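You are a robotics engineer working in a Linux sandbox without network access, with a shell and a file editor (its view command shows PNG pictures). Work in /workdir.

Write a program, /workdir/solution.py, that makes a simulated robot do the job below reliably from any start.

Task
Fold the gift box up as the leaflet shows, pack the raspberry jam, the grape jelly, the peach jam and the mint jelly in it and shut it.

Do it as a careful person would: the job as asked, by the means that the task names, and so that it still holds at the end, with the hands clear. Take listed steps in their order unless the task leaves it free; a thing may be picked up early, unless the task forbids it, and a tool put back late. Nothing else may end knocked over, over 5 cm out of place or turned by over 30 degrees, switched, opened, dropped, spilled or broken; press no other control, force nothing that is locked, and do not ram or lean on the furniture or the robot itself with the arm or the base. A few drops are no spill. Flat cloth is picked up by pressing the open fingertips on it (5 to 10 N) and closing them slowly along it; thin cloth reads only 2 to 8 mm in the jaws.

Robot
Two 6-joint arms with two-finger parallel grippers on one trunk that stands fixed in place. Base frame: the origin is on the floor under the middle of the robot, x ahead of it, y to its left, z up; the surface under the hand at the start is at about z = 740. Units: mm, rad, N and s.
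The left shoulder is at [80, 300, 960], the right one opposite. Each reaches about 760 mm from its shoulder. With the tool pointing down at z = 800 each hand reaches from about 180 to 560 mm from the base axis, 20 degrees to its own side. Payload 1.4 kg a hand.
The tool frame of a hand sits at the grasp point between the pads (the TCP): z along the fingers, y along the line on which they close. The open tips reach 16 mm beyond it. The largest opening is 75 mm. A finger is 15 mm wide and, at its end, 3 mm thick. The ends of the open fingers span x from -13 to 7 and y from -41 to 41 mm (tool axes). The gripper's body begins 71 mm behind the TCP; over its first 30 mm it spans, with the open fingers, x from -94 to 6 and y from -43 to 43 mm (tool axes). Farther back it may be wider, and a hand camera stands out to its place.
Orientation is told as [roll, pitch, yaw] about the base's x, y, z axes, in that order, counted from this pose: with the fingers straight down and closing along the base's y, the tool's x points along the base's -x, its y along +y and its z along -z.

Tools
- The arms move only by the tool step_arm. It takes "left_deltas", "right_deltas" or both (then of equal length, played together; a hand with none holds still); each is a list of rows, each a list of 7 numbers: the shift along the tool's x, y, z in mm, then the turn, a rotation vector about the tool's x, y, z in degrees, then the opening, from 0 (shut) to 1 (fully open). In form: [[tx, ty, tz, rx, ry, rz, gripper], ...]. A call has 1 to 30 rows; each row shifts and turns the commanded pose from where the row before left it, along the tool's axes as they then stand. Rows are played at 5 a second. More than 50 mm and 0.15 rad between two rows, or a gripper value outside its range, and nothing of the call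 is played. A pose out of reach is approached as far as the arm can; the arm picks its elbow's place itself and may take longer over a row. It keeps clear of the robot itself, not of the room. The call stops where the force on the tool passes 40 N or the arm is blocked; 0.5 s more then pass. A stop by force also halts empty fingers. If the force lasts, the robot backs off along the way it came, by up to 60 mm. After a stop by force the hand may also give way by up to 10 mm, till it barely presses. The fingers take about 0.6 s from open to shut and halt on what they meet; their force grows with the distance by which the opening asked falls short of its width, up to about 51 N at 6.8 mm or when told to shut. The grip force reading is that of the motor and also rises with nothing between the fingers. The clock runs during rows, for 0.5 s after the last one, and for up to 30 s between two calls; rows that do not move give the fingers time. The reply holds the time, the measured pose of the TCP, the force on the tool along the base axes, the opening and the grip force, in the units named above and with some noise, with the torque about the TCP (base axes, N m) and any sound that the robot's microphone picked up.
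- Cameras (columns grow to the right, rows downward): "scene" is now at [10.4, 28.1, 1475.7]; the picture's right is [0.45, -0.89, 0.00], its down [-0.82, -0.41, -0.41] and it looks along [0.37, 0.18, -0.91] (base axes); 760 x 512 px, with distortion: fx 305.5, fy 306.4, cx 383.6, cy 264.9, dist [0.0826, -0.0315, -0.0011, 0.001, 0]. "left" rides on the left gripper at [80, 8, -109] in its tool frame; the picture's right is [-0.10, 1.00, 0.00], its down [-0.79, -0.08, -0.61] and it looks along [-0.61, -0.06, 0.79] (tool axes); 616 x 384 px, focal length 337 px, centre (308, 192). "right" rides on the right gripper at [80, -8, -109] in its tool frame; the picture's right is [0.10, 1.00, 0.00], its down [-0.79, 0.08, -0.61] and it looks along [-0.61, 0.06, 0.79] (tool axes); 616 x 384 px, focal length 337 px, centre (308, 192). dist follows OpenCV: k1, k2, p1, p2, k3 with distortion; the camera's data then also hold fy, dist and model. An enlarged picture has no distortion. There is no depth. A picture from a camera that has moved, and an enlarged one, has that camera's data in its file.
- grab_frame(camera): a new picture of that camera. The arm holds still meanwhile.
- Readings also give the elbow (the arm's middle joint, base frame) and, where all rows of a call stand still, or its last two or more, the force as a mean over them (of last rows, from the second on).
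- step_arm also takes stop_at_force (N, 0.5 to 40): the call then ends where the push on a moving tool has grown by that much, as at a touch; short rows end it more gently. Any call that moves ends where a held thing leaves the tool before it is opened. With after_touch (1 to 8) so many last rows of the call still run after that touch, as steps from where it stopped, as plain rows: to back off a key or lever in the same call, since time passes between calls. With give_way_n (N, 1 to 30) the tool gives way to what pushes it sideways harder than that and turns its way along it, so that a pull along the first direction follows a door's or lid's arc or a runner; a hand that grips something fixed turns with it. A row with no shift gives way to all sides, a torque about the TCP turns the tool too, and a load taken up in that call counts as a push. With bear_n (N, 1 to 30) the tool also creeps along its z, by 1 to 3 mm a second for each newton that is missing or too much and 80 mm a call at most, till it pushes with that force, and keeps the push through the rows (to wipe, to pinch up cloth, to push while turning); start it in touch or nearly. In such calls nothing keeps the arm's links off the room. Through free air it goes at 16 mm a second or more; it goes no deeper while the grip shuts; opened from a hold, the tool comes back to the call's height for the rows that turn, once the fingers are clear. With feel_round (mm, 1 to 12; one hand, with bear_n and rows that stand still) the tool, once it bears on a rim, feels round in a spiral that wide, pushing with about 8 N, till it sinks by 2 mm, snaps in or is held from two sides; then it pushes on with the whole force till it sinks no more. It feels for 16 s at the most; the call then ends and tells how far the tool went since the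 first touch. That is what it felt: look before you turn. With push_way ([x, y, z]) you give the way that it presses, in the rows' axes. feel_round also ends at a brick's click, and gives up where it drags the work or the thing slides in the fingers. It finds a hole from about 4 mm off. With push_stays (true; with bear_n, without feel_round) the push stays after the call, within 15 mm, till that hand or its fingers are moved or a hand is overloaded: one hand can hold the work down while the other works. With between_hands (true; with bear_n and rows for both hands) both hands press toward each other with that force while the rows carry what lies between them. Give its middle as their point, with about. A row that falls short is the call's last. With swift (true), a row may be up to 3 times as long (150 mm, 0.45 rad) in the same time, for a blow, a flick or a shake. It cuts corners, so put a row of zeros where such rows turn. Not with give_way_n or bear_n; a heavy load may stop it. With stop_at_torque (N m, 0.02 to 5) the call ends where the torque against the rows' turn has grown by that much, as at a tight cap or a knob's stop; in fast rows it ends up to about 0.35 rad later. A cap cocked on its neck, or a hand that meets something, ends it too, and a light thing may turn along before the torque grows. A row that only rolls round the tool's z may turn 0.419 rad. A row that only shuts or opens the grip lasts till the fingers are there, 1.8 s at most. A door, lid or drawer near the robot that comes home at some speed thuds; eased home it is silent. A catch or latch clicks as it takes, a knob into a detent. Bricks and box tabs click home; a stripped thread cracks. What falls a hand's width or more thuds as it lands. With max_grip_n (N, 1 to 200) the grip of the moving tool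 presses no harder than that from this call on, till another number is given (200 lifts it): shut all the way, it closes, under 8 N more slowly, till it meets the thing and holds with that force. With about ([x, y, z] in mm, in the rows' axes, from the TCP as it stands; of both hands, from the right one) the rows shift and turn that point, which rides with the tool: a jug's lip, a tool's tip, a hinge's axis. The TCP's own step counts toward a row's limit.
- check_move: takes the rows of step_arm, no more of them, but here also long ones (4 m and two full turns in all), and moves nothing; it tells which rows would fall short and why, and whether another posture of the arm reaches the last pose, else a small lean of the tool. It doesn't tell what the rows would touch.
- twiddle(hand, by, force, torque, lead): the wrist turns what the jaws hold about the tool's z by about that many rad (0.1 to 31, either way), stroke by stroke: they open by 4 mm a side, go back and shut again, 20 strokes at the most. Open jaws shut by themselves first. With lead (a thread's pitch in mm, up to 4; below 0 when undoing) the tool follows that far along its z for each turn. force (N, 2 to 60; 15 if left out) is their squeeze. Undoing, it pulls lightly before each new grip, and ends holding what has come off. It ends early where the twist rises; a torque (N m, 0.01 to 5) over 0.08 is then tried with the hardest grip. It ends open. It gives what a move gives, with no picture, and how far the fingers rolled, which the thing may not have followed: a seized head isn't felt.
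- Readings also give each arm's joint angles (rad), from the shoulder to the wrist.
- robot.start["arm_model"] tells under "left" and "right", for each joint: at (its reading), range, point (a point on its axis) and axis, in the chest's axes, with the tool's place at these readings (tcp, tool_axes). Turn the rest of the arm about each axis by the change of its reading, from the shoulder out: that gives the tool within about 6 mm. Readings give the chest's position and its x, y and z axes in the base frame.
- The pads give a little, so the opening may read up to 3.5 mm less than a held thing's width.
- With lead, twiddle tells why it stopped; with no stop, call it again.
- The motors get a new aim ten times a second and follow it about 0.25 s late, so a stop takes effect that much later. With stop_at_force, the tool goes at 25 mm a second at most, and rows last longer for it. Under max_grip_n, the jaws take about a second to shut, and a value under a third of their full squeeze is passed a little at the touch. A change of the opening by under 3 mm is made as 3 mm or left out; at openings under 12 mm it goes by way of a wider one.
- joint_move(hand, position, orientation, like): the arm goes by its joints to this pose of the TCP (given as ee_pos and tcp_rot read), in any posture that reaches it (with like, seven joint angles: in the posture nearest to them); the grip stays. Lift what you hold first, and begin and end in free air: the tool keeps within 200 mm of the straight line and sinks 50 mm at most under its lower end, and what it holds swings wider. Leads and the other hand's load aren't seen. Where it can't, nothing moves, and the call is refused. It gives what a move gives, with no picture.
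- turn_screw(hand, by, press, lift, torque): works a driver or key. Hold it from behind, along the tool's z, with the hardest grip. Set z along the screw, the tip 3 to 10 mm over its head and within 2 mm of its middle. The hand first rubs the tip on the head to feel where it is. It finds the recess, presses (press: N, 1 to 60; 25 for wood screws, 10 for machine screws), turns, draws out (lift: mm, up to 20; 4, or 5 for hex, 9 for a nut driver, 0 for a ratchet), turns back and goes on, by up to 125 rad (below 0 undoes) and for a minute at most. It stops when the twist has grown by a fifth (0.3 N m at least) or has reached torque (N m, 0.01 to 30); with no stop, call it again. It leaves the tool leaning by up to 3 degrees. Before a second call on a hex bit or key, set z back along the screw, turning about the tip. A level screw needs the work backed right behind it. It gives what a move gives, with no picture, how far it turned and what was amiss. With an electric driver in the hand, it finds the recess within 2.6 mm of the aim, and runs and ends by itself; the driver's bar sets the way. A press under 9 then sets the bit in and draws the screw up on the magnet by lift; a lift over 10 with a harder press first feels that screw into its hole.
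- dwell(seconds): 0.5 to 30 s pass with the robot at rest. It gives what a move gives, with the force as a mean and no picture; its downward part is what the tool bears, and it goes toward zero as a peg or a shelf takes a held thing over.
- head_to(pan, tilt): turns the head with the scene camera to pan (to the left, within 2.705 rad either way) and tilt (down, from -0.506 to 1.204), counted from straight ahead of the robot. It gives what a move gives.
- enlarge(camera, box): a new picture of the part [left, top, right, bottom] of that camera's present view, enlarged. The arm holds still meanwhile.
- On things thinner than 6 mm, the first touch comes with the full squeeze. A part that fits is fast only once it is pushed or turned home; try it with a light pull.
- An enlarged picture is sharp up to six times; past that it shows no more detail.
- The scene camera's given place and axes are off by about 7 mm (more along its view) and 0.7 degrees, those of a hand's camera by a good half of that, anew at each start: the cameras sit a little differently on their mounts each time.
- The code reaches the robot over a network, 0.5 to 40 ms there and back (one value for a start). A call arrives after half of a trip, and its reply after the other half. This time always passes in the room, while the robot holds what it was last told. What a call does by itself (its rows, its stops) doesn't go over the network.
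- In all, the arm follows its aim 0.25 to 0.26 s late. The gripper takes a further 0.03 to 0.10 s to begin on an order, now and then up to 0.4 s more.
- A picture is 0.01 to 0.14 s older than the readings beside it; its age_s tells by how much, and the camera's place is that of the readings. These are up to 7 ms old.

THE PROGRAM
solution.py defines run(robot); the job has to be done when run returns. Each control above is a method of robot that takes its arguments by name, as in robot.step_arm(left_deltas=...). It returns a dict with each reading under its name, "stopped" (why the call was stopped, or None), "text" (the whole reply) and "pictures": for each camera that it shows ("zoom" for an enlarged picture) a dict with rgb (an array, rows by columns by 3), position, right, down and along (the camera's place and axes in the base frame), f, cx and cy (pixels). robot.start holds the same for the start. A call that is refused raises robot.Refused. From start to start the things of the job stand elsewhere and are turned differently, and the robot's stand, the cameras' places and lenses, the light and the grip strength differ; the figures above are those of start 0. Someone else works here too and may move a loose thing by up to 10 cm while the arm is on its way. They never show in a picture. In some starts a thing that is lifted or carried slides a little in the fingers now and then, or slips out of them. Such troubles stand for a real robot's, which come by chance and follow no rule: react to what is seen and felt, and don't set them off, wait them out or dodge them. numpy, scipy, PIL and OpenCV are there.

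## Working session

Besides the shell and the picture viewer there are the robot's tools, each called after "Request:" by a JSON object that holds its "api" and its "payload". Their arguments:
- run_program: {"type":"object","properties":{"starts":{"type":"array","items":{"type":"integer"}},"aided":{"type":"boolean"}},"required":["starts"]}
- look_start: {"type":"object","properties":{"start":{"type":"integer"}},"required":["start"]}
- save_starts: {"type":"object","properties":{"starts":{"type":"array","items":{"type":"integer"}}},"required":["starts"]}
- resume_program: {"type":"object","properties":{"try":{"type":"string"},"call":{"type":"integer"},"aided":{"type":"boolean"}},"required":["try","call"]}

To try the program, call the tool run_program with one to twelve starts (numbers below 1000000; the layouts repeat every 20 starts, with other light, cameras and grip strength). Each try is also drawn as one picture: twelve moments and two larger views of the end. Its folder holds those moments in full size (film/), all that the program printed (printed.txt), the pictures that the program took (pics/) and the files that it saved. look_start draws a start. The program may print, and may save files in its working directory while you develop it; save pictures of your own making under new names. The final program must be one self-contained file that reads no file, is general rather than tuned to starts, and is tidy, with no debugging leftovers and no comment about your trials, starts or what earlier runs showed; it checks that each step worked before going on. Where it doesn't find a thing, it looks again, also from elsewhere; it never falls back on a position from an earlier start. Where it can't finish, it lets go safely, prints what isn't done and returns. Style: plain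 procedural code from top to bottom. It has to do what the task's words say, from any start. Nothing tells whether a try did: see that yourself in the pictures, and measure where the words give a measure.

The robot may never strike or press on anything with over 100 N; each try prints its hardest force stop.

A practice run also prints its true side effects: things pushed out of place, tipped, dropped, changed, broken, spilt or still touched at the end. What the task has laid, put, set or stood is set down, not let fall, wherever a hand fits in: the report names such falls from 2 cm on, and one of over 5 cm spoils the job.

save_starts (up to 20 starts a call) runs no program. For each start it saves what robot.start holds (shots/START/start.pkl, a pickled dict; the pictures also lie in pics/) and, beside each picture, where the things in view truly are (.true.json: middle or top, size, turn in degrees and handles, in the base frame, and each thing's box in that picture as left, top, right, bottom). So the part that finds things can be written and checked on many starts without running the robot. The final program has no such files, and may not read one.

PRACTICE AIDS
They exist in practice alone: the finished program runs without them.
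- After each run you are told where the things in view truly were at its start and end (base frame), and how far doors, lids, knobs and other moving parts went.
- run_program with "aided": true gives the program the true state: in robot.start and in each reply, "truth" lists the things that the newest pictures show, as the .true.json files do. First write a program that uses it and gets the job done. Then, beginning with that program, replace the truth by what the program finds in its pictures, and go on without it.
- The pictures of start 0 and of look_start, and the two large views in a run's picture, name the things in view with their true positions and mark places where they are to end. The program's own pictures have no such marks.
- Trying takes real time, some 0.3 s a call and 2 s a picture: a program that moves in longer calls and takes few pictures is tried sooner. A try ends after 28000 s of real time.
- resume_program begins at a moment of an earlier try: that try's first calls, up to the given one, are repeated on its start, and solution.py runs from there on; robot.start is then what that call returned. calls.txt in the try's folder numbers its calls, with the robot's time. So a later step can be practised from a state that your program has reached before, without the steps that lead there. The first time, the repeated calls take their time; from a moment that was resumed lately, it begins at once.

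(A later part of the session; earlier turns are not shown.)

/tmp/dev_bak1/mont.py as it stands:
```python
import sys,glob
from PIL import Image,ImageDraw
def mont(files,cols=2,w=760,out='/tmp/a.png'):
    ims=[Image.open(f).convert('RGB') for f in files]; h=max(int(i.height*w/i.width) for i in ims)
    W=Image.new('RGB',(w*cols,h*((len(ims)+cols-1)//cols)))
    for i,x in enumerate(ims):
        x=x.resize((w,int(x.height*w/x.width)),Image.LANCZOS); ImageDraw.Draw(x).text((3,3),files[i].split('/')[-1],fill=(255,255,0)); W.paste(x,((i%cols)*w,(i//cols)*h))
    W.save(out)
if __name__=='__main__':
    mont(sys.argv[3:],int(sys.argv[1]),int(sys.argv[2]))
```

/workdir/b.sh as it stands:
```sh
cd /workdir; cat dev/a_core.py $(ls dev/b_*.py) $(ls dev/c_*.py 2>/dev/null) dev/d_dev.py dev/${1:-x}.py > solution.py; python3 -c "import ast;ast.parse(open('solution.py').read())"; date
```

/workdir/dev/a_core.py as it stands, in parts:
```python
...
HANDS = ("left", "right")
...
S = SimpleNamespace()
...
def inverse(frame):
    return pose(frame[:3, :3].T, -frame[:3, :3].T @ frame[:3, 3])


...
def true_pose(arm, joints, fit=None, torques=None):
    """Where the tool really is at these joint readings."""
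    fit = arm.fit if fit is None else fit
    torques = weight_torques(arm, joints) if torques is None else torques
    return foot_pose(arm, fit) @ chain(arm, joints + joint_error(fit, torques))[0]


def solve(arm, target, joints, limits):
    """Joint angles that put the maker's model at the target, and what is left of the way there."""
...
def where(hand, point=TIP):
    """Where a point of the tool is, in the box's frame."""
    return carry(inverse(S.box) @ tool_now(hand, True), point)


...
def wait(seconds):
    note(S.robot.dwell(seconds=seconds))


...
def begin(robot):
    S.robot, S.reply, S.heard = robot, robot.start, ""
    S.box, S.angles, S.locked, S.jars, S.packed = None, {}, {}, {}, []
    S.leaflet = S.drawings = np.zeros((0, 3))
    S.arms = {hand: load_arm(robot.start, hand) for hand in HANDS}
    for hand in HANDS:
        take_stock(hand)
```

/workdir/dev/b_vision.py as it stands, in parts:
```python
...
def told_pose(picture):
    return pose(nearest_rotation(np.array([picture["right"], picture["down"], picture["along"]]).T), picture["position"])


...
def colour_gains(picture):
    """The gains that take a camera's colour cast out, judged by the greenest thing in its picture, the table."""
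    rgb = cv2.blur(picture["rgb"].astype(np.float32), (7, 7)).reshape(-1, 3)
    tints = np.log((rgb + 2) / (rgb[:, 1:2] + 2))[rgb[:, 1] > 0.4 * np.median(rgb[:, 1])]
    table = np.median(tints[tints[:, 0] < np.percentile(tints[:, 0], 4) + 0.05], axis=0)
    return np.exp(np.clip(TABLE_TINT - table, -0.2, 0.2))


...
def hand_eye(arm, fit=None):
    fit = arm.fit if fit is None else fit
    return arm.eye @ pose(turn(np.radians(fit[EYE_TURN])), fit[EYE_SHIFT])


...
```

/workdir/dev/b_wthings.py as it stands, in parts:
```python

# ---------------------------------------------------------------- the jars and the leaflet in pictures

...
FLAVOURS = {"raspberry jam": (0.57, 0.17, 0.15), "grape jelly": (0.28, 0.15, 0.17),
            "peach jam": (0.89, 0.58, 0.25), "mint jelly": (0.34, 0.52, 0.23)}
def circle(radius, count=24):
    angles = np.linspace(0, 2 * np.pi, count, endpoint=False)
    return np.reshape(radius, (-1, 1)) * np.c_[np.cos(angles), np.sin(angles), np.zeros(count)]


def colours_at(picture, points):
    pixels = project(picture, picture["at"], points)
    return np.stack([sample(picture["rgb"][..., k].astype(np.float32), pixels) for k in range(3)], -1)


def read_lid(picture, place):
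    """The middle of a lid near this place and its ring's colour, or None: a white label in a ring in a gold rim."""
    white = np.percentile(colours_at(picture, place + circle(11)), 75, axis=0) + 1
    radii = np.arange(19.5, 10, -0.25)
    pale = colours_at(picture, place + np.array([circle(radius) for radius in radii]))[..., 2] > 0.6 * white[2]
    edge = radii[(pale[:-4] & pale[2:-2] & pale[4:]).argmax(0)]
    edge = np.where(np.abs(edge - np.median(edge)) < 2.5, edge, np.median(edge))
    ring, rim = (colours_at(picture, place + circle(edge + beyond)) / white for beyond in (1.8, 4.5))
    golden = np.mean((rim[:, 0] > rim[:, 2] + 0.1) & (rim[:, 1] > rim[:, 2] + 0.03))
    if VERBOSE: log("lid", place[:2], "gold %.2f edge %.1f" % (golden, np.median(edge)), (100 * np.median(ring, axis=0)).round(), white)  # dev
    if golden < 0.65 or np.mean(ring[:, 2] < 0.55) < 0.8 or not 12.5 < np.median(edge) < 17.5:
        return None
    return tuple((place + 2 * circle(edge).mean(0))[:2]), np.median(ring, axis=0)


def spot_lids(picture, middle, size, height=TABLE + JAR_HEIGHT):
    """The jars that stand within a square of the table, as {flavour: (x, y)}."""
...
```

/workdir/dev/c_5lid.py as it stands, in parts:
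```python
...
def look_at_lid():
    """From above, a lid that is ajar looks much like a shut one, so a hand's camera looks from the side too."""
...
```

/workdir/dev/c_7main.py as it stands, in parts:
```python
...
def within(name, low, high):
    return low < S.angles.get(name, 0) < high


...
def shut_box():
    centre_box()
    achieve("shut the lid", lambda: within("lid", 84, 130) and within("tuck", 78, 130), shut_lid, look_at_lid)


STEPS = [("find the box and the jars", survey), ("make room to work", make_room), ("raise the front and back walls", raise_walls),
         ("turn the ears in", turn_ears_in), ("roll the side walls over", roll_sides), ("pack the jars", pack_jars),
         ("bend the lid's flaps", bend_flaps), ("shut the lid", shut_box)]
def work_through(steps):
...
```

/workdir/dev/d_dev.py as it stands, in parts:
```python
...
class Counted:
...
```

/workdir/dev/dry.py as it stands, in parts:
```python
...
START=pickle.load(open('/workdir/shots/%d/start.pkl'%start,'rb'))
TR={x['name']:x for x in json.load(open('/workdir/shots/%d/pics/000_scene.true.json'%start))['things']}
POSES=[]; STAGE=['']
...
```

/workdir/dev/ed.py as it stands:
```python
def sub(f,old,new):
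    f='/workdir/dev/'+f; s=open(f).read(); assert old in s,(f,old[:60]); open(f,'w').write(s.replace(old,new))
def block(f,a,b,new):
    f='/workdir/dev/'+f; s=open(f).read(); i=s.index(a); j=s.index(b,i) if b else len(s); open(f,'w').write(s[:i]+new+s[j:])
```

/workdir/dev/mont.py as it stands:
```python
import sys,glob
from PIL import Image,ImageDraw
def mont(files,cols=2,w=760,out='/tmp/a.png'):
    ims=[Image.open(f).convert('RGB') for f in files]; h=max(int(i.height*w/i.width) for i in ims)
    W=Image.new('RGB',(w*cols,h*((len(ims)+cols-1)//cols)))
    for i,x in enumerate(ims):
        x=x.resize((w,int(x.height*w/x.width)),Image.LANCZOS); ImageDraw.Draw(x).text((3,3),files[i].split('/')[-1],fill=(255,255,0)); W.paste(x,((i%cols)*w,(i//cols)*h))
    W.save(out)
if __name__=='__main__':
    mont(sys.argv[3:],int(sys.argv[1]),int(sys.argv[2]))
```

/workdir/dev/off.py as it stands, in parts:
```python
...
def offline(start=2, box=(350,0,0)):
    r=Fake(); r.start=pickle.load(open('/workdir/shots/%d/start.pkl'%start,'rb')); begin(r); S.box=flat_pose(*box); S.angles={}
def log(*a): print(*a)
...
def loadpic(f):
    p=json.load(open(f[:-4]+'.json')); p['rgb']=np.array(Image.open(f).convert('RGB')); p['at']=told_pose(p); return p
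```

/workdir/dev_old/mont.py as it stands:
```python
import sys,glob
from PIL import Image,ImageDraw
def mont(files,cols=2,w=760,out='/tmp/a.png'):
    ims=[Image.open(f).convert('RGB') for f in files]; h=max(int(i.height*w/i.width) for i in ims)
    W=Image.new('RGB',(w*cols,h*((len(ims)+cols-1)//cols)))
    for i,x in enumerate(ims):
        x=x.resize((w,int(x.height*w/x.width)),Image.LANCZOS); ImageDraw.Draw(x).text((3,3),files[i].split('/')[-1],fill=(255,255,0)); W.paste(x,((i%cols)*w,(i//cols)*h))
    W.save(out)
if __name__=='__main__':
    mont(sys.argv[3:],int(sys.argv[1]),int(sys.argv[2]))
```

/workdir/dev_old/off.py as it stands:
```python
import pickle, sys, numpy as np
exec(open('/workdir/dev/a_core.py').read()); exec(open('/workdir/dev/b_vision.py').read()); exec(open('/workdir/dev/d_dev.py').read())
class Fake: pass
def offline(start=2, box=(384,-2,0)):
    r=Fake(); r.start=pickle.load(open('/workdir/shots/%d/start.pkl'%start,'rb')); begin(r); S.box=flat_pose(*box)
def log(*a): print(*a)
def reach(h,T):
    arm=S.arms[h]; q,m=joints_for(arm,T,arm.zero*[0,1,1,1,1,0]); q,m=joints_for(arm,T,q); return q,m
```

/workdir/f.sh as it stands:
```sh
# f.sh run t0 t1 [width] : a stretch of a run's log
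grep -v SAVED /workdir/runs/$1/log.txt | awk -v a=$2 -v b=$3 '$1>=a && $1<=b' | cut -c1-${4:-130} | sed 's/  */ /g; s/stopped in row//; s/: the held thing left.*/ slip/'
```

View /workdir/runs/058_start31/film.png

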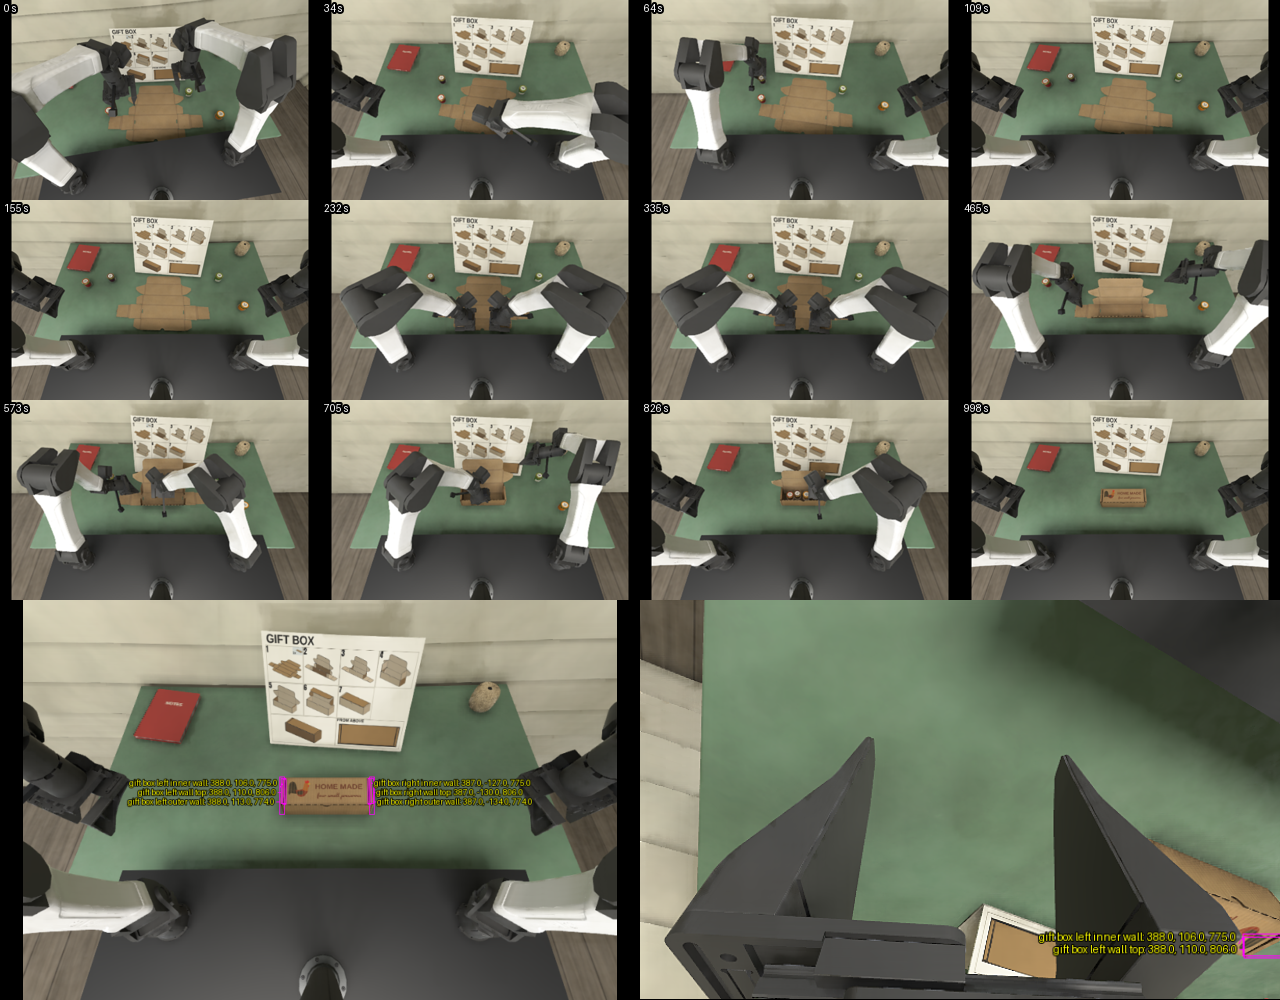

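```bash
cd /workdir; sh f.sh 058_start31 715 800 130 | grep -v " set \| jar "; echo; sh f.sh 058_start31 940 999 150; echo; sh f.sh 058_start20 505 545 150
```

```text
 720.6 LOOK 403,-12,0 true 399,-11,0 back=89 LT=83(92) RT=83(93) RI=97(87) front=90
 720.6 jars {'p': '345,-447', 'm': '539,-348', 'r': '501,447', 'g': '539,309'}
 720.6 ===== pack the raspberry jam 0
 725.0 sight r 501,447 None
 725.0 TROUBLE the raspberry jam isn't where it was
 731.5 LOOK 403,-12,0 true 399,-11,0 lid=-2 LT=83(92) RT=83(93) RI=97(87) front=90 back=90
 731.5 packed {}
 731.5 jars {'p': '345,-447', 'm': '539,-348', 'r': '443,490', 'g': '539,309'}
 731.5 ===== pack the raspberry jam 1
 734.7 sight r 443,490 441,492
 735.8 sight r 441,492 440,491
 754.9 LOOK 402,-10,0 true 398,-10,0 lid=-2 LT=83(92) RT=83(93) RI=97(87) front=90 back=90
 754.9 packed {'r': '7,72'}
 754.9 jars {'p': '345,-447', 'm': '539,-348', 'g': '539,309'}
 754.9 ===== pack the grape jelly 0
 757.9 sight g 539,309 535,309
 759.1 sight g 535,309 535,310
 778.7 LOOK 402,-10,0 true 398,-10,0 lid=-2 LT=83(92) RT=83(93) RI=97(87) front=90 back=90
 778.7 packed {'r': '8,75', 'g': '13,23'}
 778.7 jars {'p': '345,-447', 'm': '539,-348'}
 778.7 ===== pack the peach jam 0
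 782.0 sight p 345,-447 344,-450
 783.2 sight p 344,-450 None
 783.2 TROUBLE the peach jam isn't where it was
 789.0 LOOK 402,-10,0 true 398,-10,0 lid=-2 LT=83(92) RT=83(93) RI=97(87) front=90 back=90
 789.0 packed {'r': '8,75', 'g': '13,23'}
 789.0 jars {'p': '345,-447', 'm': '539,-348'}
 789.0 ===== pack the peach jam 1
 791.7 sight p 345,-447 342,-451
 792.9 sight p 342,-451 344,-450

 940.4 f l -6,9,156 e -3,1,0 F 4,0,2 g75 lid=2 tuck=81 
 941.4 f l -9,11,140 e 2,-1,-2 F -2,1,3 g75 tuck=99 
 942.1 f l -2,9,128 e 1,1,0 F 1,0,3 g52 tuck=116 
 943.3 f l 6,9,126 e -2,1,-1 F 1,0,4 g35 tuck=124 
 944.1 f l 2,8,123 e -5,2,-2 F 1,-1,5 g35 lid=6 
 944.8 f l -2,9,121 e -5,1,-3 F 1,2,5 g32 lid=8 tuck=127 
 945.5 f l -3,7,118 e -7,3,-4 F 2,0,5 g33 lid=12 
 947.3 STOP  1 (left hand) slip
 948.0 f l -16,7,111 e 0,3,-4 F 1,1,2 g30 lid=17 tuck=132 
 948.8 f l -15,4,107 e -6,6,-7 F 1,-1,7 g30 lid=21 tuck=135 
 949.5 f l -18,5,100 e -6,5,-7 F 2,1,6 g30 lid=27 
 950.2 f l -22,4,93 e -5,6,-6 F 0,-1,8 g30 lid=35 tuck=136 
 951.0 f l -23,5,87 e -5,5,-6 F 0,0,8 g30 lid=42 
 951.7 f l -25,5,82 e -5,5,-6 F -1,1,10 g31 lid=47 
 952.6 home l -8,6,94 e -3,4,-4 F 1,0,6 g31 lid=54 tuck=131 
 953.6 home l -11,7,86 e -2,3,-1 F 0,2,10 g31 lid=67 tuck=123 
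 955.0 home l -15,7,78 e 0,3,1 F -1,1,10 g35 lid=77 tuck=101 
 956.5 home l -16,8,69 e -1,2,4 F 1,-3,5 g38 lid=90 tuck=89 
 957.2 home l -14,6,68 e -2,4,0 F 2,0,17 g38 
 965.7 LOOK 390,-11,0 true 388,-10,0 lid=40 tuck=54 LT=83(92) RT=83(93) RI=97(87) front=90 back=90
 970.8 LOOK 390,-11,0 true 388,-10,0 lid=79(78) tuck=95(100) LT=83(92) LI=97(87) front=90(89) back=90(91)
 974.7 ===== shut the lid 1
 979.8 home l -22,17,67 e 6,-7,6 F -1,1,4 g38 
 981.0 home l -20,15,67 e 4,-5,1 F 1,1,19 g41 
 989.3 LOOK 390,-11,0 true 388,-10,0 lid=45 tuck=36 LT=83(92) LI=97(87) RT=83(93) RI=97(87) front=90 back=90
 993.6 LOOK 390,-11,0 true 388,-10,0 lid=121(91) tuck=99(88) LT=83(92) LI=97(87) front=90(89) back=90(91)

 505.9 drag tab y 105.78 z 3.01 top 76.5 hand 7,116,35 F -1,-1,12 g15.2 N8 
 506.8 drag tab y 105.89 z 2.98 top 76.6 hand 6,116,31 F -1,-1,17 g15.6 N10 
 507.5 drag tab y 105.90 z 3.02 top 76.5 hand 6,116,28 F 1,-1,19 g15.8 N12 
 508.2 drag tab y 106.13 z 3.00 top 76.3 hand 5,116,24 F -1,-1,22 g16.3 N13 
 509.1 drag tab y 111.60 z 2.89 top 70.3 hand -2,119,12 F 6,-3,10 g14.5 N4 
 509.8 drag tab y 117.01 z 2.57 top 70.5 hand -4,120,9 F 4,-2,18 g9.0 N15 
 518.5 LOOK 403,-12,0 true 399,-6,0 front=91 back=63 LO=90(90) LT=83(70) LI=97(109) RT=83(94) RI=97(85)
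 526.1 rim tab y 115.28 z 2.62 top 70.5 hand 0,117,70 F 0,-1,19 g24.2 N0 
 526.9 rim tab y 115.27 z 2.60 top 70.7 hand -3,119,68 F -1,-1,25 g24.2 N0 
 531.1 LOOK 403,-11,0 true 399,-5,0 front=91 back=63 LO=90(90) LT=83(70) LI=97(109) RT=83(94) RI=97(85)
 531.1 ===== lock the left side wall 1
 541.7 grip r -41,-34,14 e 0,-2,2 F 0,-1,2 g2 LI=109 LT=70 
 542.6 hold r -40,-34,14 e -1,-2,2 F 1,2,7 g2 
 544.4 f l 0,161,85 e 0,-1,-1 F -1,1,1 g72 
```

```bash
cd /workdir; for d in runs/05[2-8]_*; do if grep -q "shut the lid 0" $d/log.txt 2>/dev/null; then echo -n "${d#runs/} "; awk '/shut the lid 0/{p=1} p' $d/log.txt > /tmp/t.txt; echo -n "tuckmax $(grep -v LOOK /tmp/t.txt | grep -o 'tuck=[0-9]*' | cut -d= -f2 | sort -n | tail -1) mingap $(grep ' f l' /tmp/t.txt | grep -o ' g[0-9]*' | tr -d ' g' | sort -n | head -1) "; grep home /tmp/t.txt | tail -1 | sed 's/  */ /g' | cut -d' ' -f3-11 | tr '\n' ' '; grep -o "lid=[0-9]*([0-9]*) tuck=[0-9]*([0-9]*)" /tmp/t.txt | tr '\n' ' '; grep -c click /tmp/t.txt; fi; done; grep -o "gift box lid turns[^;]*" runs/0*/printed.txt | head -3
```

```text
055_start23 tuckmax 131 mingap 30 home l -20,10,66 e 3,0,1 F 2,0,15 g40 lid=92 lid=126(91) tuck=102(88) 0
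055_start26 tuckmax 132 mingap 30 home l -17,9,66 e 0,1,1 F 2,0,17 g39  lid=122(91) tuck=98(88) 0
055_start29 tuckmax 132 mingap 30 home l -19,11,67 e 3,-1,1 F 3,1,19 g40  lid=119(91) tuck=101(88) 0
055_start35 tuckmax 130 mingap 30 home l -21,12,66 e 5,-2,2 F 2,2,22 g38  lid=91(91) tuck=90(88) 0
055_start37 tuckmax 129 mingap 30 home l -16,10,66 e 0,0,2 F 1,2,16 g41 lid=92 lid=128(91) tuck=95(88) 0
057_start22 tuckmax 131 mingap 29 home l -20,10,66 e 3,0,2 F 0,0,19 g41  lid=91(91) tuck=90(88) 0
058_start20 tuckmax 131 mingap 30 home l -17,9,67 e 1,1,1 F 2,1,18 g39  lid=125(91) tuck=101(88) 0
058_start28 tuckmax 139 mingap 23 home l -17,8,66 e 1,2,2 F 2,1,19 g38  lid=128(91) tuck=99(88) 0
058_start31 tuckmax 136 mingap 30 home l -20,15,67 e 4,-5,1 F 1,1,19 g41  lid=79(78) tuck=95(100) lid=121(91) tuck=99(88) 0
058_start34 tuckmax 130 mingap 30 home l -12,8,66 e -4,2,1 F 2,2,19 g39  lid=128(91) tuck=97(88) 0
```

```bash
cd /workdir; grep -n -E " 78[0-3]\.[0-9] s| 79[0-3]\.[0-9] s" runs/058_start31/calls.txt; ls runs/058_start31/pics | grep right.png | tail -12; cat dev/off.py | head -40
```

```text
550:550 781.3 s step_arm
551:551 782.0 s step_arm
552:552 782.1 s grab_frame
553:553 783.2 s step_arm
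554:554 783.2 s grab_frame
563:563 791.7 s step_arm
564:564 791.7 s grab_frame
565:565 792.9 s step_arm
566:566 792.9 s grab_frame
186_right.png
188_right.png
190_right.png
193_right.png
195_right.png
197_right.png
603_right.png
605_right.png
616_right.png
618_right.png
633_right.png
635_right.png
import pickle, sys, glob, numpy as np
for f in ['/workdir/dev/a_core.py']+sorted(glob.glob('/workdir/dev/b_*.py'))+sorted(glob.glob('/workdir/dev/c_*.py'))+['/workdir/dev/d_dev.py']: exec(open(f).read())
from PIL import Image, ImageDraw
class Fake: Refused=Exception
def offline(start=2, box=(350,0,0)):
    r=Fake(); r.start=pickle.load(open('/workdir/shots/%d/start.pkl'%start,'rb')); begin(r); S.box=flat_pose(*box); S.angles={}
def log(*a): print(*a)
def reach2(h,T):
    arm=S.arms[h]; q,m=joints_for(arm,T,arm.zero*[0,1,1,1,1,0]); q,m=joints_for(arm,T,q); return q,m
def _box(x0,x1,y0,y1,z0,z1,d=5):
    g=np.stack(np.meshgrid(*[np.linspace(a,b,max(2,int(abs(b-a)/d)+1)) for a,b in((x0,x1),(y0,y1),(z0,z1))],indexing='ij'),-1)
    m=np.zeros(g.shape[:3],bool); m[[0,-1]]=m[:,[0,-1]]=m[:,:,[0,-1]]=True; return g[m]
def _finger():
    P=[]
    for z in np.arange(16,-63,-2.0):
        x0=np.interp(-z,[-16,5,32,52,62],[-6,-21,-47,-90,-90]); t=np.interp(-z,[-16,10,52,62],[2.8,6,21,21])
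        for x in np.linspace(x0,6,max(3,int((6-x0)/3))): P+= [(x,0,z),(x,t,z)]
    return np.array(P)
FING=_finger()
def hand_parts(h,gap):
    cyl=np.array([(-44+29*np.cos(a),29*np.sin(a),z) for a in np.arange(0,6.28,.2) for z in np.arange(-83,-141,-6)])
    return {'f+':FING+[0,gap/2,0],'f-':FING*[1,-1,1]-[0,gap/2,0],'body':np.vstack([_box(-94,6,-43,43,-83,-62),cyl,_box(-80,-8,-36,36,-205,-140,8)]),
            'cam':np.vstack([_box(66,94,8*SIDE[h]-14,8*SIDE[h]+14,-134,-106),_box(-15,70,-5+4*SIDE[h],5+4*SIDE[h],-132,-120)])}
def panel_dist(name,frame,pts):
    p=carry(inverse(frame),pts); o=PANELS[name].outline; a=o; b=np.roll(o,-1,0); d=b-a
    w=p[:,None,:2]-a; t=np.clip((w*d).sum(2)/(d*d).sum(1),0,1); e=np.linalg.norm(w-t[...,None]*d,axis=2).min(1)
    cross=((a[:,1]>p[:,1:2])!=(b[:,1]>p[:,1:2]))&(p[:,:1]<a[:,0]+(p[:,1:2]-a[:,1])*d[:,0]/np.where(d[:,1]==0,1e-9,d[:,1]))
    e=np.where(cross.sum(1)%2==1,-e,e); z=np.abs(p[:,2]-1.5)-1.5
    return np.where((e<0)&(z<0),np.maximum(e,z),np.hypot(np.maximum(e,0),np.maximum(z,0)))
def _cyl(p,a,t0,t1,r):
    u=unit(np.cross(a,[.3,.5,.8])); v=np.cross(a,u)
    return np.array([p+a*t+rr*(u*np.cos(f)+v*np.sin(f)) for t in np.linspace(t0,t1,max(3,int((t1-t0)/10))) for f in np.arange(0,6.28,.3) for rr in ((r,r/2,0) if t in (t0,t1) else (r,))])
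def arm_parts(h,T):
    q,m=reach2(h,T); tool,p,a=chain(S.arms[h],q); I=inverse(tool)
    d=np.linalg.norm(p[2]-p[3])
    return {'wrist':carry(I,np.vstack([_cyl(p[4],a[4],-68,34,32),_cyl(p[3],a[3],-35,35,36)])),'fore':carry(I,_cyl(p[3],(p[2]-p[3])/d,0,d,35))}
def all_parts(h,T,gap):
    P=hand_parts(h,gap); P['body']=P['body'][P['body'][:,2]>-141]; return {**P,**arm_parts(h,T)}
def clear(h,T,gap,angles,lim=8,tag='',base=np.eye(4),other=None):
    F=panel_frames(angles); B=inverse(S.box)@T; out=[]
```

```bash
cd /workdir; python3 dev/mont.py 2 1240 runs/058_start31/pics/605_right.png runs/058_start31/pics/618_right.png; sed -n 58,73p dev/off.py
```

```text
            for P in hand_parts(h,g).values():
                u,w=v(carry(inverse(S.box)@T,P)); D.point(list(zip(u,w)),fill=['blue','red','green','purple'][i%4])
        for n,p in PANELS.items():
            u,w=v(carry(F[n],np.c_[p.outline,np.full(len(p.outline),1.5)])); D.polygon(list(zip(u,w)),outline='brown')
    W.save(out)
def pushed(h,T,gap,A,name,lo=0,hi=181):
    """angle to which the hand drives this crease (scan from above)"""
    B=inverse(S.box)@T; P=carry(B,np.vstack([v for k,v in hand_parts(h,gap).items() if k in ('f+','f-')]))
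    names=[n for n in PANELS if n==name or PANELS[n].parent==name and 'ear' not in n or name=='back' and n=='tuck' or name.endswith('outer') and n==name.replace('outer','inner')]
    for a in np.arange(hi,lo,-2):
        F=panel_frames({**A,name:a})
        if min(panel_dist(n,F[n],P).min() for n in names)<0.3: return a+1
    return lo
import json,time
def loadpic(f):
    p=json.load(open(f[:-4]+'.json')); p['rgb']=np.array(Image.open(f).convert('RGB')); p['at']=told_pose(p); return p
```

View /tmp/a.png

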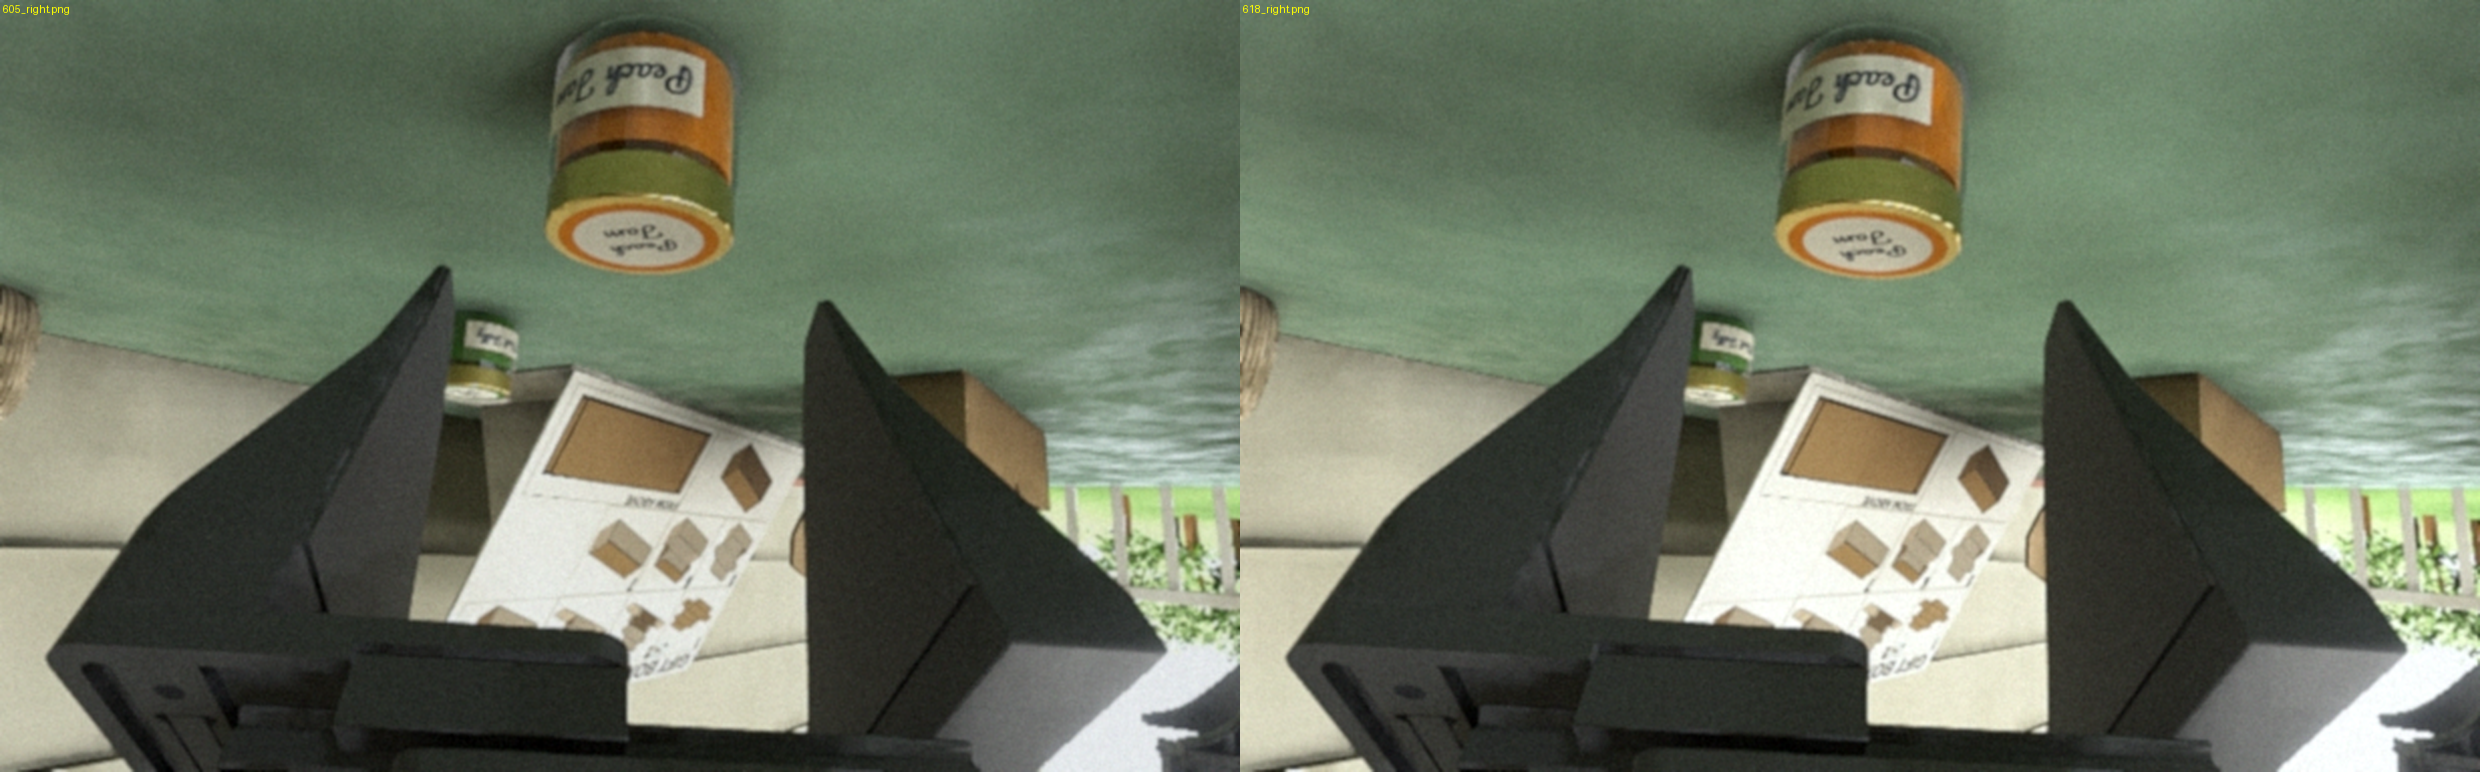

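```bash
cd /workdir; cat > dev/sighttest.py <<'E'
exec(open('/workdir/dev/off.py').read())
import re
def hp(f, hand):
    p=loadpic(f); arm=S.arms[hand]; T=told_pose(p)@inverse(arm.eye)
    q=solve(arm,T,arm.zero*[0,1,1,1,1,0],arm.limits+[-1,1])[0]
    p['at']=true_pose(arm,q)@hand_eye(arm); p['rgb']=np.uint8(np.clip(p['rgb']*S.gains[hand]+.5,0,255)); return p
def sights(run):
    vars(S).update(pickle.load(open(run+'/cal.pkl','rb')))
    if not hasattr(S,'gains'): S.gains={c: colour_gains({"rgb": cv2.imread(run+"/pics/000_%s.png"%c)[..., ::-1]}) for c in ("scene", *HANDS)}
    L=[l.split() for l in open(run+'/log.txt') if ' sight ' in l]; calls=[l.split() for l in open(run+'/calls.txt')]
    grabs=[c for c in calls if len(c)>3 and c[3] in('grab_frame','enlarge')]
    pics=[f for f in sorted(glob.glob(run+'/pics/*.png')) if not f.split('/')[-1].startswith('000')]
    return L,grabs,pics
if __name__=='__main__':
    run='runs/058_start31'; L,g,pics=sights(run); print(len(g),len(pics))
    VERBOSE=True
    for f in ('605','618'):
        p=hp(run+'/pics/%s_right.png'%f,'right'); print(f,p['at'][:3,3]); print(spot_lids(p,(344,-450),150))
E
python3 dev/sighttest.py
```

```text
135 135
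605 [ 251.3 -554.4  844.6]
lid [ 345. -447.] gold 0.62 edge 15.5 [89. 56. 25.] [176.2 168.1 144.4]
{}
618 [ 248.7 -554.2  843.8]
lid [ 345. -447.] gold 0.67 edge 15.5 [85. 55. 26.] [198.7 190.9 164.7]
{'peach jam': (np.float64(345.19030858591634), np.float64(-447.0794164800258))}
```

```bash
cd /workdir; cat > /tmp/g.py <<'E'
__name__='x'
exec(open('/workdir/dev/sighttest.py').read())
rec=[]
def read_lid(picture, place):
    white = np.percentile(colours_at(picture, place + circle(11)), 75, axis=0) + 1
    radii = np.arange(19.5, 10, -0.25)
    pale = colours_at(picture, place + np.array([circle(radius) for radius in radii]))[..., 2] > 0.6 * white[2]
    edge = radii[(pale[:-4] & pale[2:-2] & pale[4:]).argmax(0)]
    edge = np.where(np.abs(edge - np.median(edge)) < 2.5, edge, np.median(edge))
    ring, rim, rim2 = (colours_at(picture, place + circle(edge + beyond)) / white for beyond in (1.8, 4.5, 3.3))
    g=lambda rim:(rim[:, 0] > rim[:, 2] + 0.1) & (rim[:, 1] > rim[:, 2] + 0.03)
    rec.append((cur, place[:2].round(), g(rim).mean(), (g(rim)|g(rim2)).mean(), np.mean(ring[:, 2] < 0.55), np.median(edge), min(np.linalg.norm(np.median(ring,axis=0)-c) for c in FLAVOURS.values())))
for run in sorted(glob.glob('runs/058*')+glob.glob('runs/055*')+['runs/057_start22']):
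    try: L,g,pics=sights(run)
    except Exception as e: continue
    if len(g)!=len(pics): print(run,'mismatch'); continue
    for l in L:
        t=float(l[0]); c=[i for i,x in enumerate(g) if abs(float(x[1])-t)<0.25 and x[3]=='grab_frame']
        if not c: continue
        f=pics[c[0]]; hand=f[:-4].split('_')[-1]; before=[float(v) for v in l[3].split(',')]
        cur=(f[5:],before); spot_lids(hp(f,hand),before,150)
true=[r for r in rec if np.linalg.norm(r[1]-r[0][1])<20]; rest=[r for r in rec if np.linalg.norm(r[1]-r[0][1])>=20]
A=np.array([r[2:] for r in true]); print(len(true),len(rest)); np.set_printoptions(precision=2)
print(np.percentile(A,[0,3,10,50,90,100],axis=0))
for r in rest:
    if r[2]<0.8 or r[4]<0.9: print(r[0][0],r[1],np.array(r[2:]))
E
python3 /tmp/g.py | tail -40
```

```text
206 47
[[ 0.58  0.79  0.83 13.81  0.  ]
 [ 0.79  1.    1.   14.    0.01]
 [ 0.88  1.    1.   14.25  0.02]
 [ 1.    1.    1.   14.5   0.05]
 [ 1.    1.    1.   14.75  0.11]
 [ 1.    1.    1.   15.5   0.28]]
055_start23/pics/068_left.png [540. 343.] [ 0.71  0.71  1.   14.5   0.08]
055_start23/pics/473_left.png [545. 427.] [ 0.5   0.58  1.   14.25  0.08]
055_start23/pics/531_right.png [ 496. -377.] [ 0.    0.    0.   19.5   0.82]
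055_start26/pics/067_right.png [ 525. -259.] [ 0.08  0.08  0.79 15.25  0.17]
055_start26/pics/460_right.png [ 518. -353.] [ 0.71  0.71  1.   14.75  0.18]
055_start26/pics/462_right.png [ 517. -351.] [ 0.58  0.58  0.79 15.38  0.33]
055_start27/pics/045_left.png [308. 501.] [ 0.54  0.54  0.96 13.    0.07]
055_start27/pics/485_right.png [ 523. -321.] [ 0.62  0.67  1.   14.75  0.25]
055_start27/pics/487_right.png [ 519. -325.] [ 0.46  0.46  0.96 15.12  0.31]
055_start34/pics/056_right.png [ 376. -261.] [ 0.79  0.79  1.   14.5   0.09]
055_start34/pics/457_left.png [424. 474.] [ 0.    0.    0.96 13.81  0.15]
055_start34/pics/457_left.png [478. 441.] [ 0.71  1.    1.   14.75  0.08]
055_start34/pics/459_left.png [411. 479.] [ 0.    0.    0.75 15.62  0.22]
055_start35/pics/057_right.png [635. -85.] [ 0.08  0.08  0.79 15.12  0.18]
055_start35/pics/455_left.png [531. 429.] [ 0.    0.    0.   19.5   0.79]
055_start37/pics/439_right.png [ 598. -317.] [ 0.75  0.92  1.   14.38  0.11]
055_start37/pics/441_right.png [ 595. -318.] [ 0.62  0.62  0.88 14.5   0.23]
057_start22/pics/041_right.png [ 599. -343.] [ 0.96  0.96  0.71 14.62  0.29]
057_start22/pics/419_left.png [602. 299.] [ 0.71  0.75  1.   14.5   0.04]
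057_start22/pics/454_right.png [ 536. -375.] [ 0.    0.    1.   14.38  0.09]
057_start22/pics/454_right.png [ 605. -341.] [ 0.67  0.67  1.   15.    0.21]
057_start22/pics/456_right.png [ 519. -382.] [ 0.    0.    0.79 16.    0.18]
058_start20/pics/470_left.png [546. 321.] [ 0.71  0.71  1.   13.31  0.06]
058_start28/pics/053_left.png [520. 314.] [ 0.67  0.67  1.   14.25  0.18]
058_start28/pics/055_left.png [520. 309.] [ 0.33  0.33  0.88 17.69  0.25]
058_start28/pics/425_left.png [524. 271.] [ 0.04  0.04  0.58 19.5   0.27]
058_start28/pics/425_left.png [590. 260.] [ 0.71  0.83  1.   14.25  0.08]
058_start28/pics/427_left.png [508. 277.] [ 0.    0.    0.62 14.88  0.22]
058_start28/pics/484_right.png [ 411. -381.] [ 0.   0.   0.  19.5  0.8]
058_start34/pics/056_right.png [ 376. -262.] [ 0.79  0.79  1.   14.5   0.07]
058_start34/pics/490_left.png [444. 475.] [ 0.    0.    0.96 14.5   0.17]
058_start34/pics/490_left.png [499. 442.] [ 0.75  1.    1.   14.75  0.1 ]
058_start34/pics/492_left.png [429. 480.] [ 0.    0.04  0.75 14.12  0.2 ]
```

```bash
cd /workdir; python3 - <<'E'
exec(open("dev/ed.py").read())
sub("b_wthings.py", '''    ring, rim = (colours_at(picture, place + circle(edge + beyond)) / white for beyond in (1.8, 4.5))
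    golden = np.mean((rim[:, 0] > rim[:, 2] + 0.1) & (rim[:, 1] > rim[:, 2] + 0.03))
''', '''    ring, *rims = (colours_at(picture, place + circle(edge + beyond)) / white for beyond in (1.8, 3.3, 4.5))
    golden = np.mean(np.any([(rim[:, 0] > rim[:, 2] + 0.1) & (rim[:, 1] > rim[:, 2] + 0.03) for rim in rims], axis=0))
''')
sub("c_7main.py", 'within("lid", 84, 130)', 'within("lid", 87, 140)')
E
cat > dev/x.py <<'E'
def run(robot):
    begin(Counted(robot)); work_through(STEPS)
    if S.angles.get("lid", 0) > 80:
        wait(30); wait(30); log("AFTER A MINUTE"); look_at_lid()
E
ls dev/*.py | tr '\n' ' '; sh b.sh; cat > /tmp/j.py <<'E'
exec(open('/workdir/dev/off.py').read())
import json
bad=0
for s in range(20):
    offline(s); p=dict(S.robot.start['pictures']['scene']); p['at']=told_pose(p)
    T=json.load(open('shots/%d/pics/000_scene.true.json'%s))
    T=T if isinstance(T,list) else T.get('things',T)
    true={t['name']:t['centre'][:2] for t in T if t['name'] in FLAVOURS}
    seen=spot_lids(p,(450,0),520)
    for n,v in seen.items():
        if n not in true or np.linalg.norm(np.subtract(v,true[n]))>25: print(s,n,np.round(v),true.get(n))
print('ok')
E
python3 /tmp/j.py
```

```text
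dev/a_core.py dev/b_vision.py dev/b_wthings.py dev/c_0box.py dev/c_0look.py dev/c_1way.py dev/c_2jars.py dev/c_3fold.py dev/c_5lid.py dev/c_7main.py dev/calfit.py dev/calmodel.py dev/d_dev.py dev/dry.py dev/ed.py dev/geo.py dev/lib0.py dev/lidview.py dev/lookall.py dev/looktest.py dev/mont.py dev/off.py dev/rect.py dev/rect2.py dev/showims.py dev/sighttest.py dev/x.py dev/x_cal.py dev/x_front.py dev/x_hand.py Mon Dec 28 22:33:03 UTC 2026
4 raspberry jam [672. 290.] [652.0, 272.0]
5 mint jelly [501. 239.] [463.0, -201.0]
9 mint jelly [255. 278.] [446.0, -301.0]
13 raspberry jam [367. 348.] [596.0, 317.0]
15 raspberry jam [332. 373.] None
16 peach jam [603. 407.] [518.0, -124.0]
17 mint jelly [449. 482.] [529.0, -60.0]
ok
```

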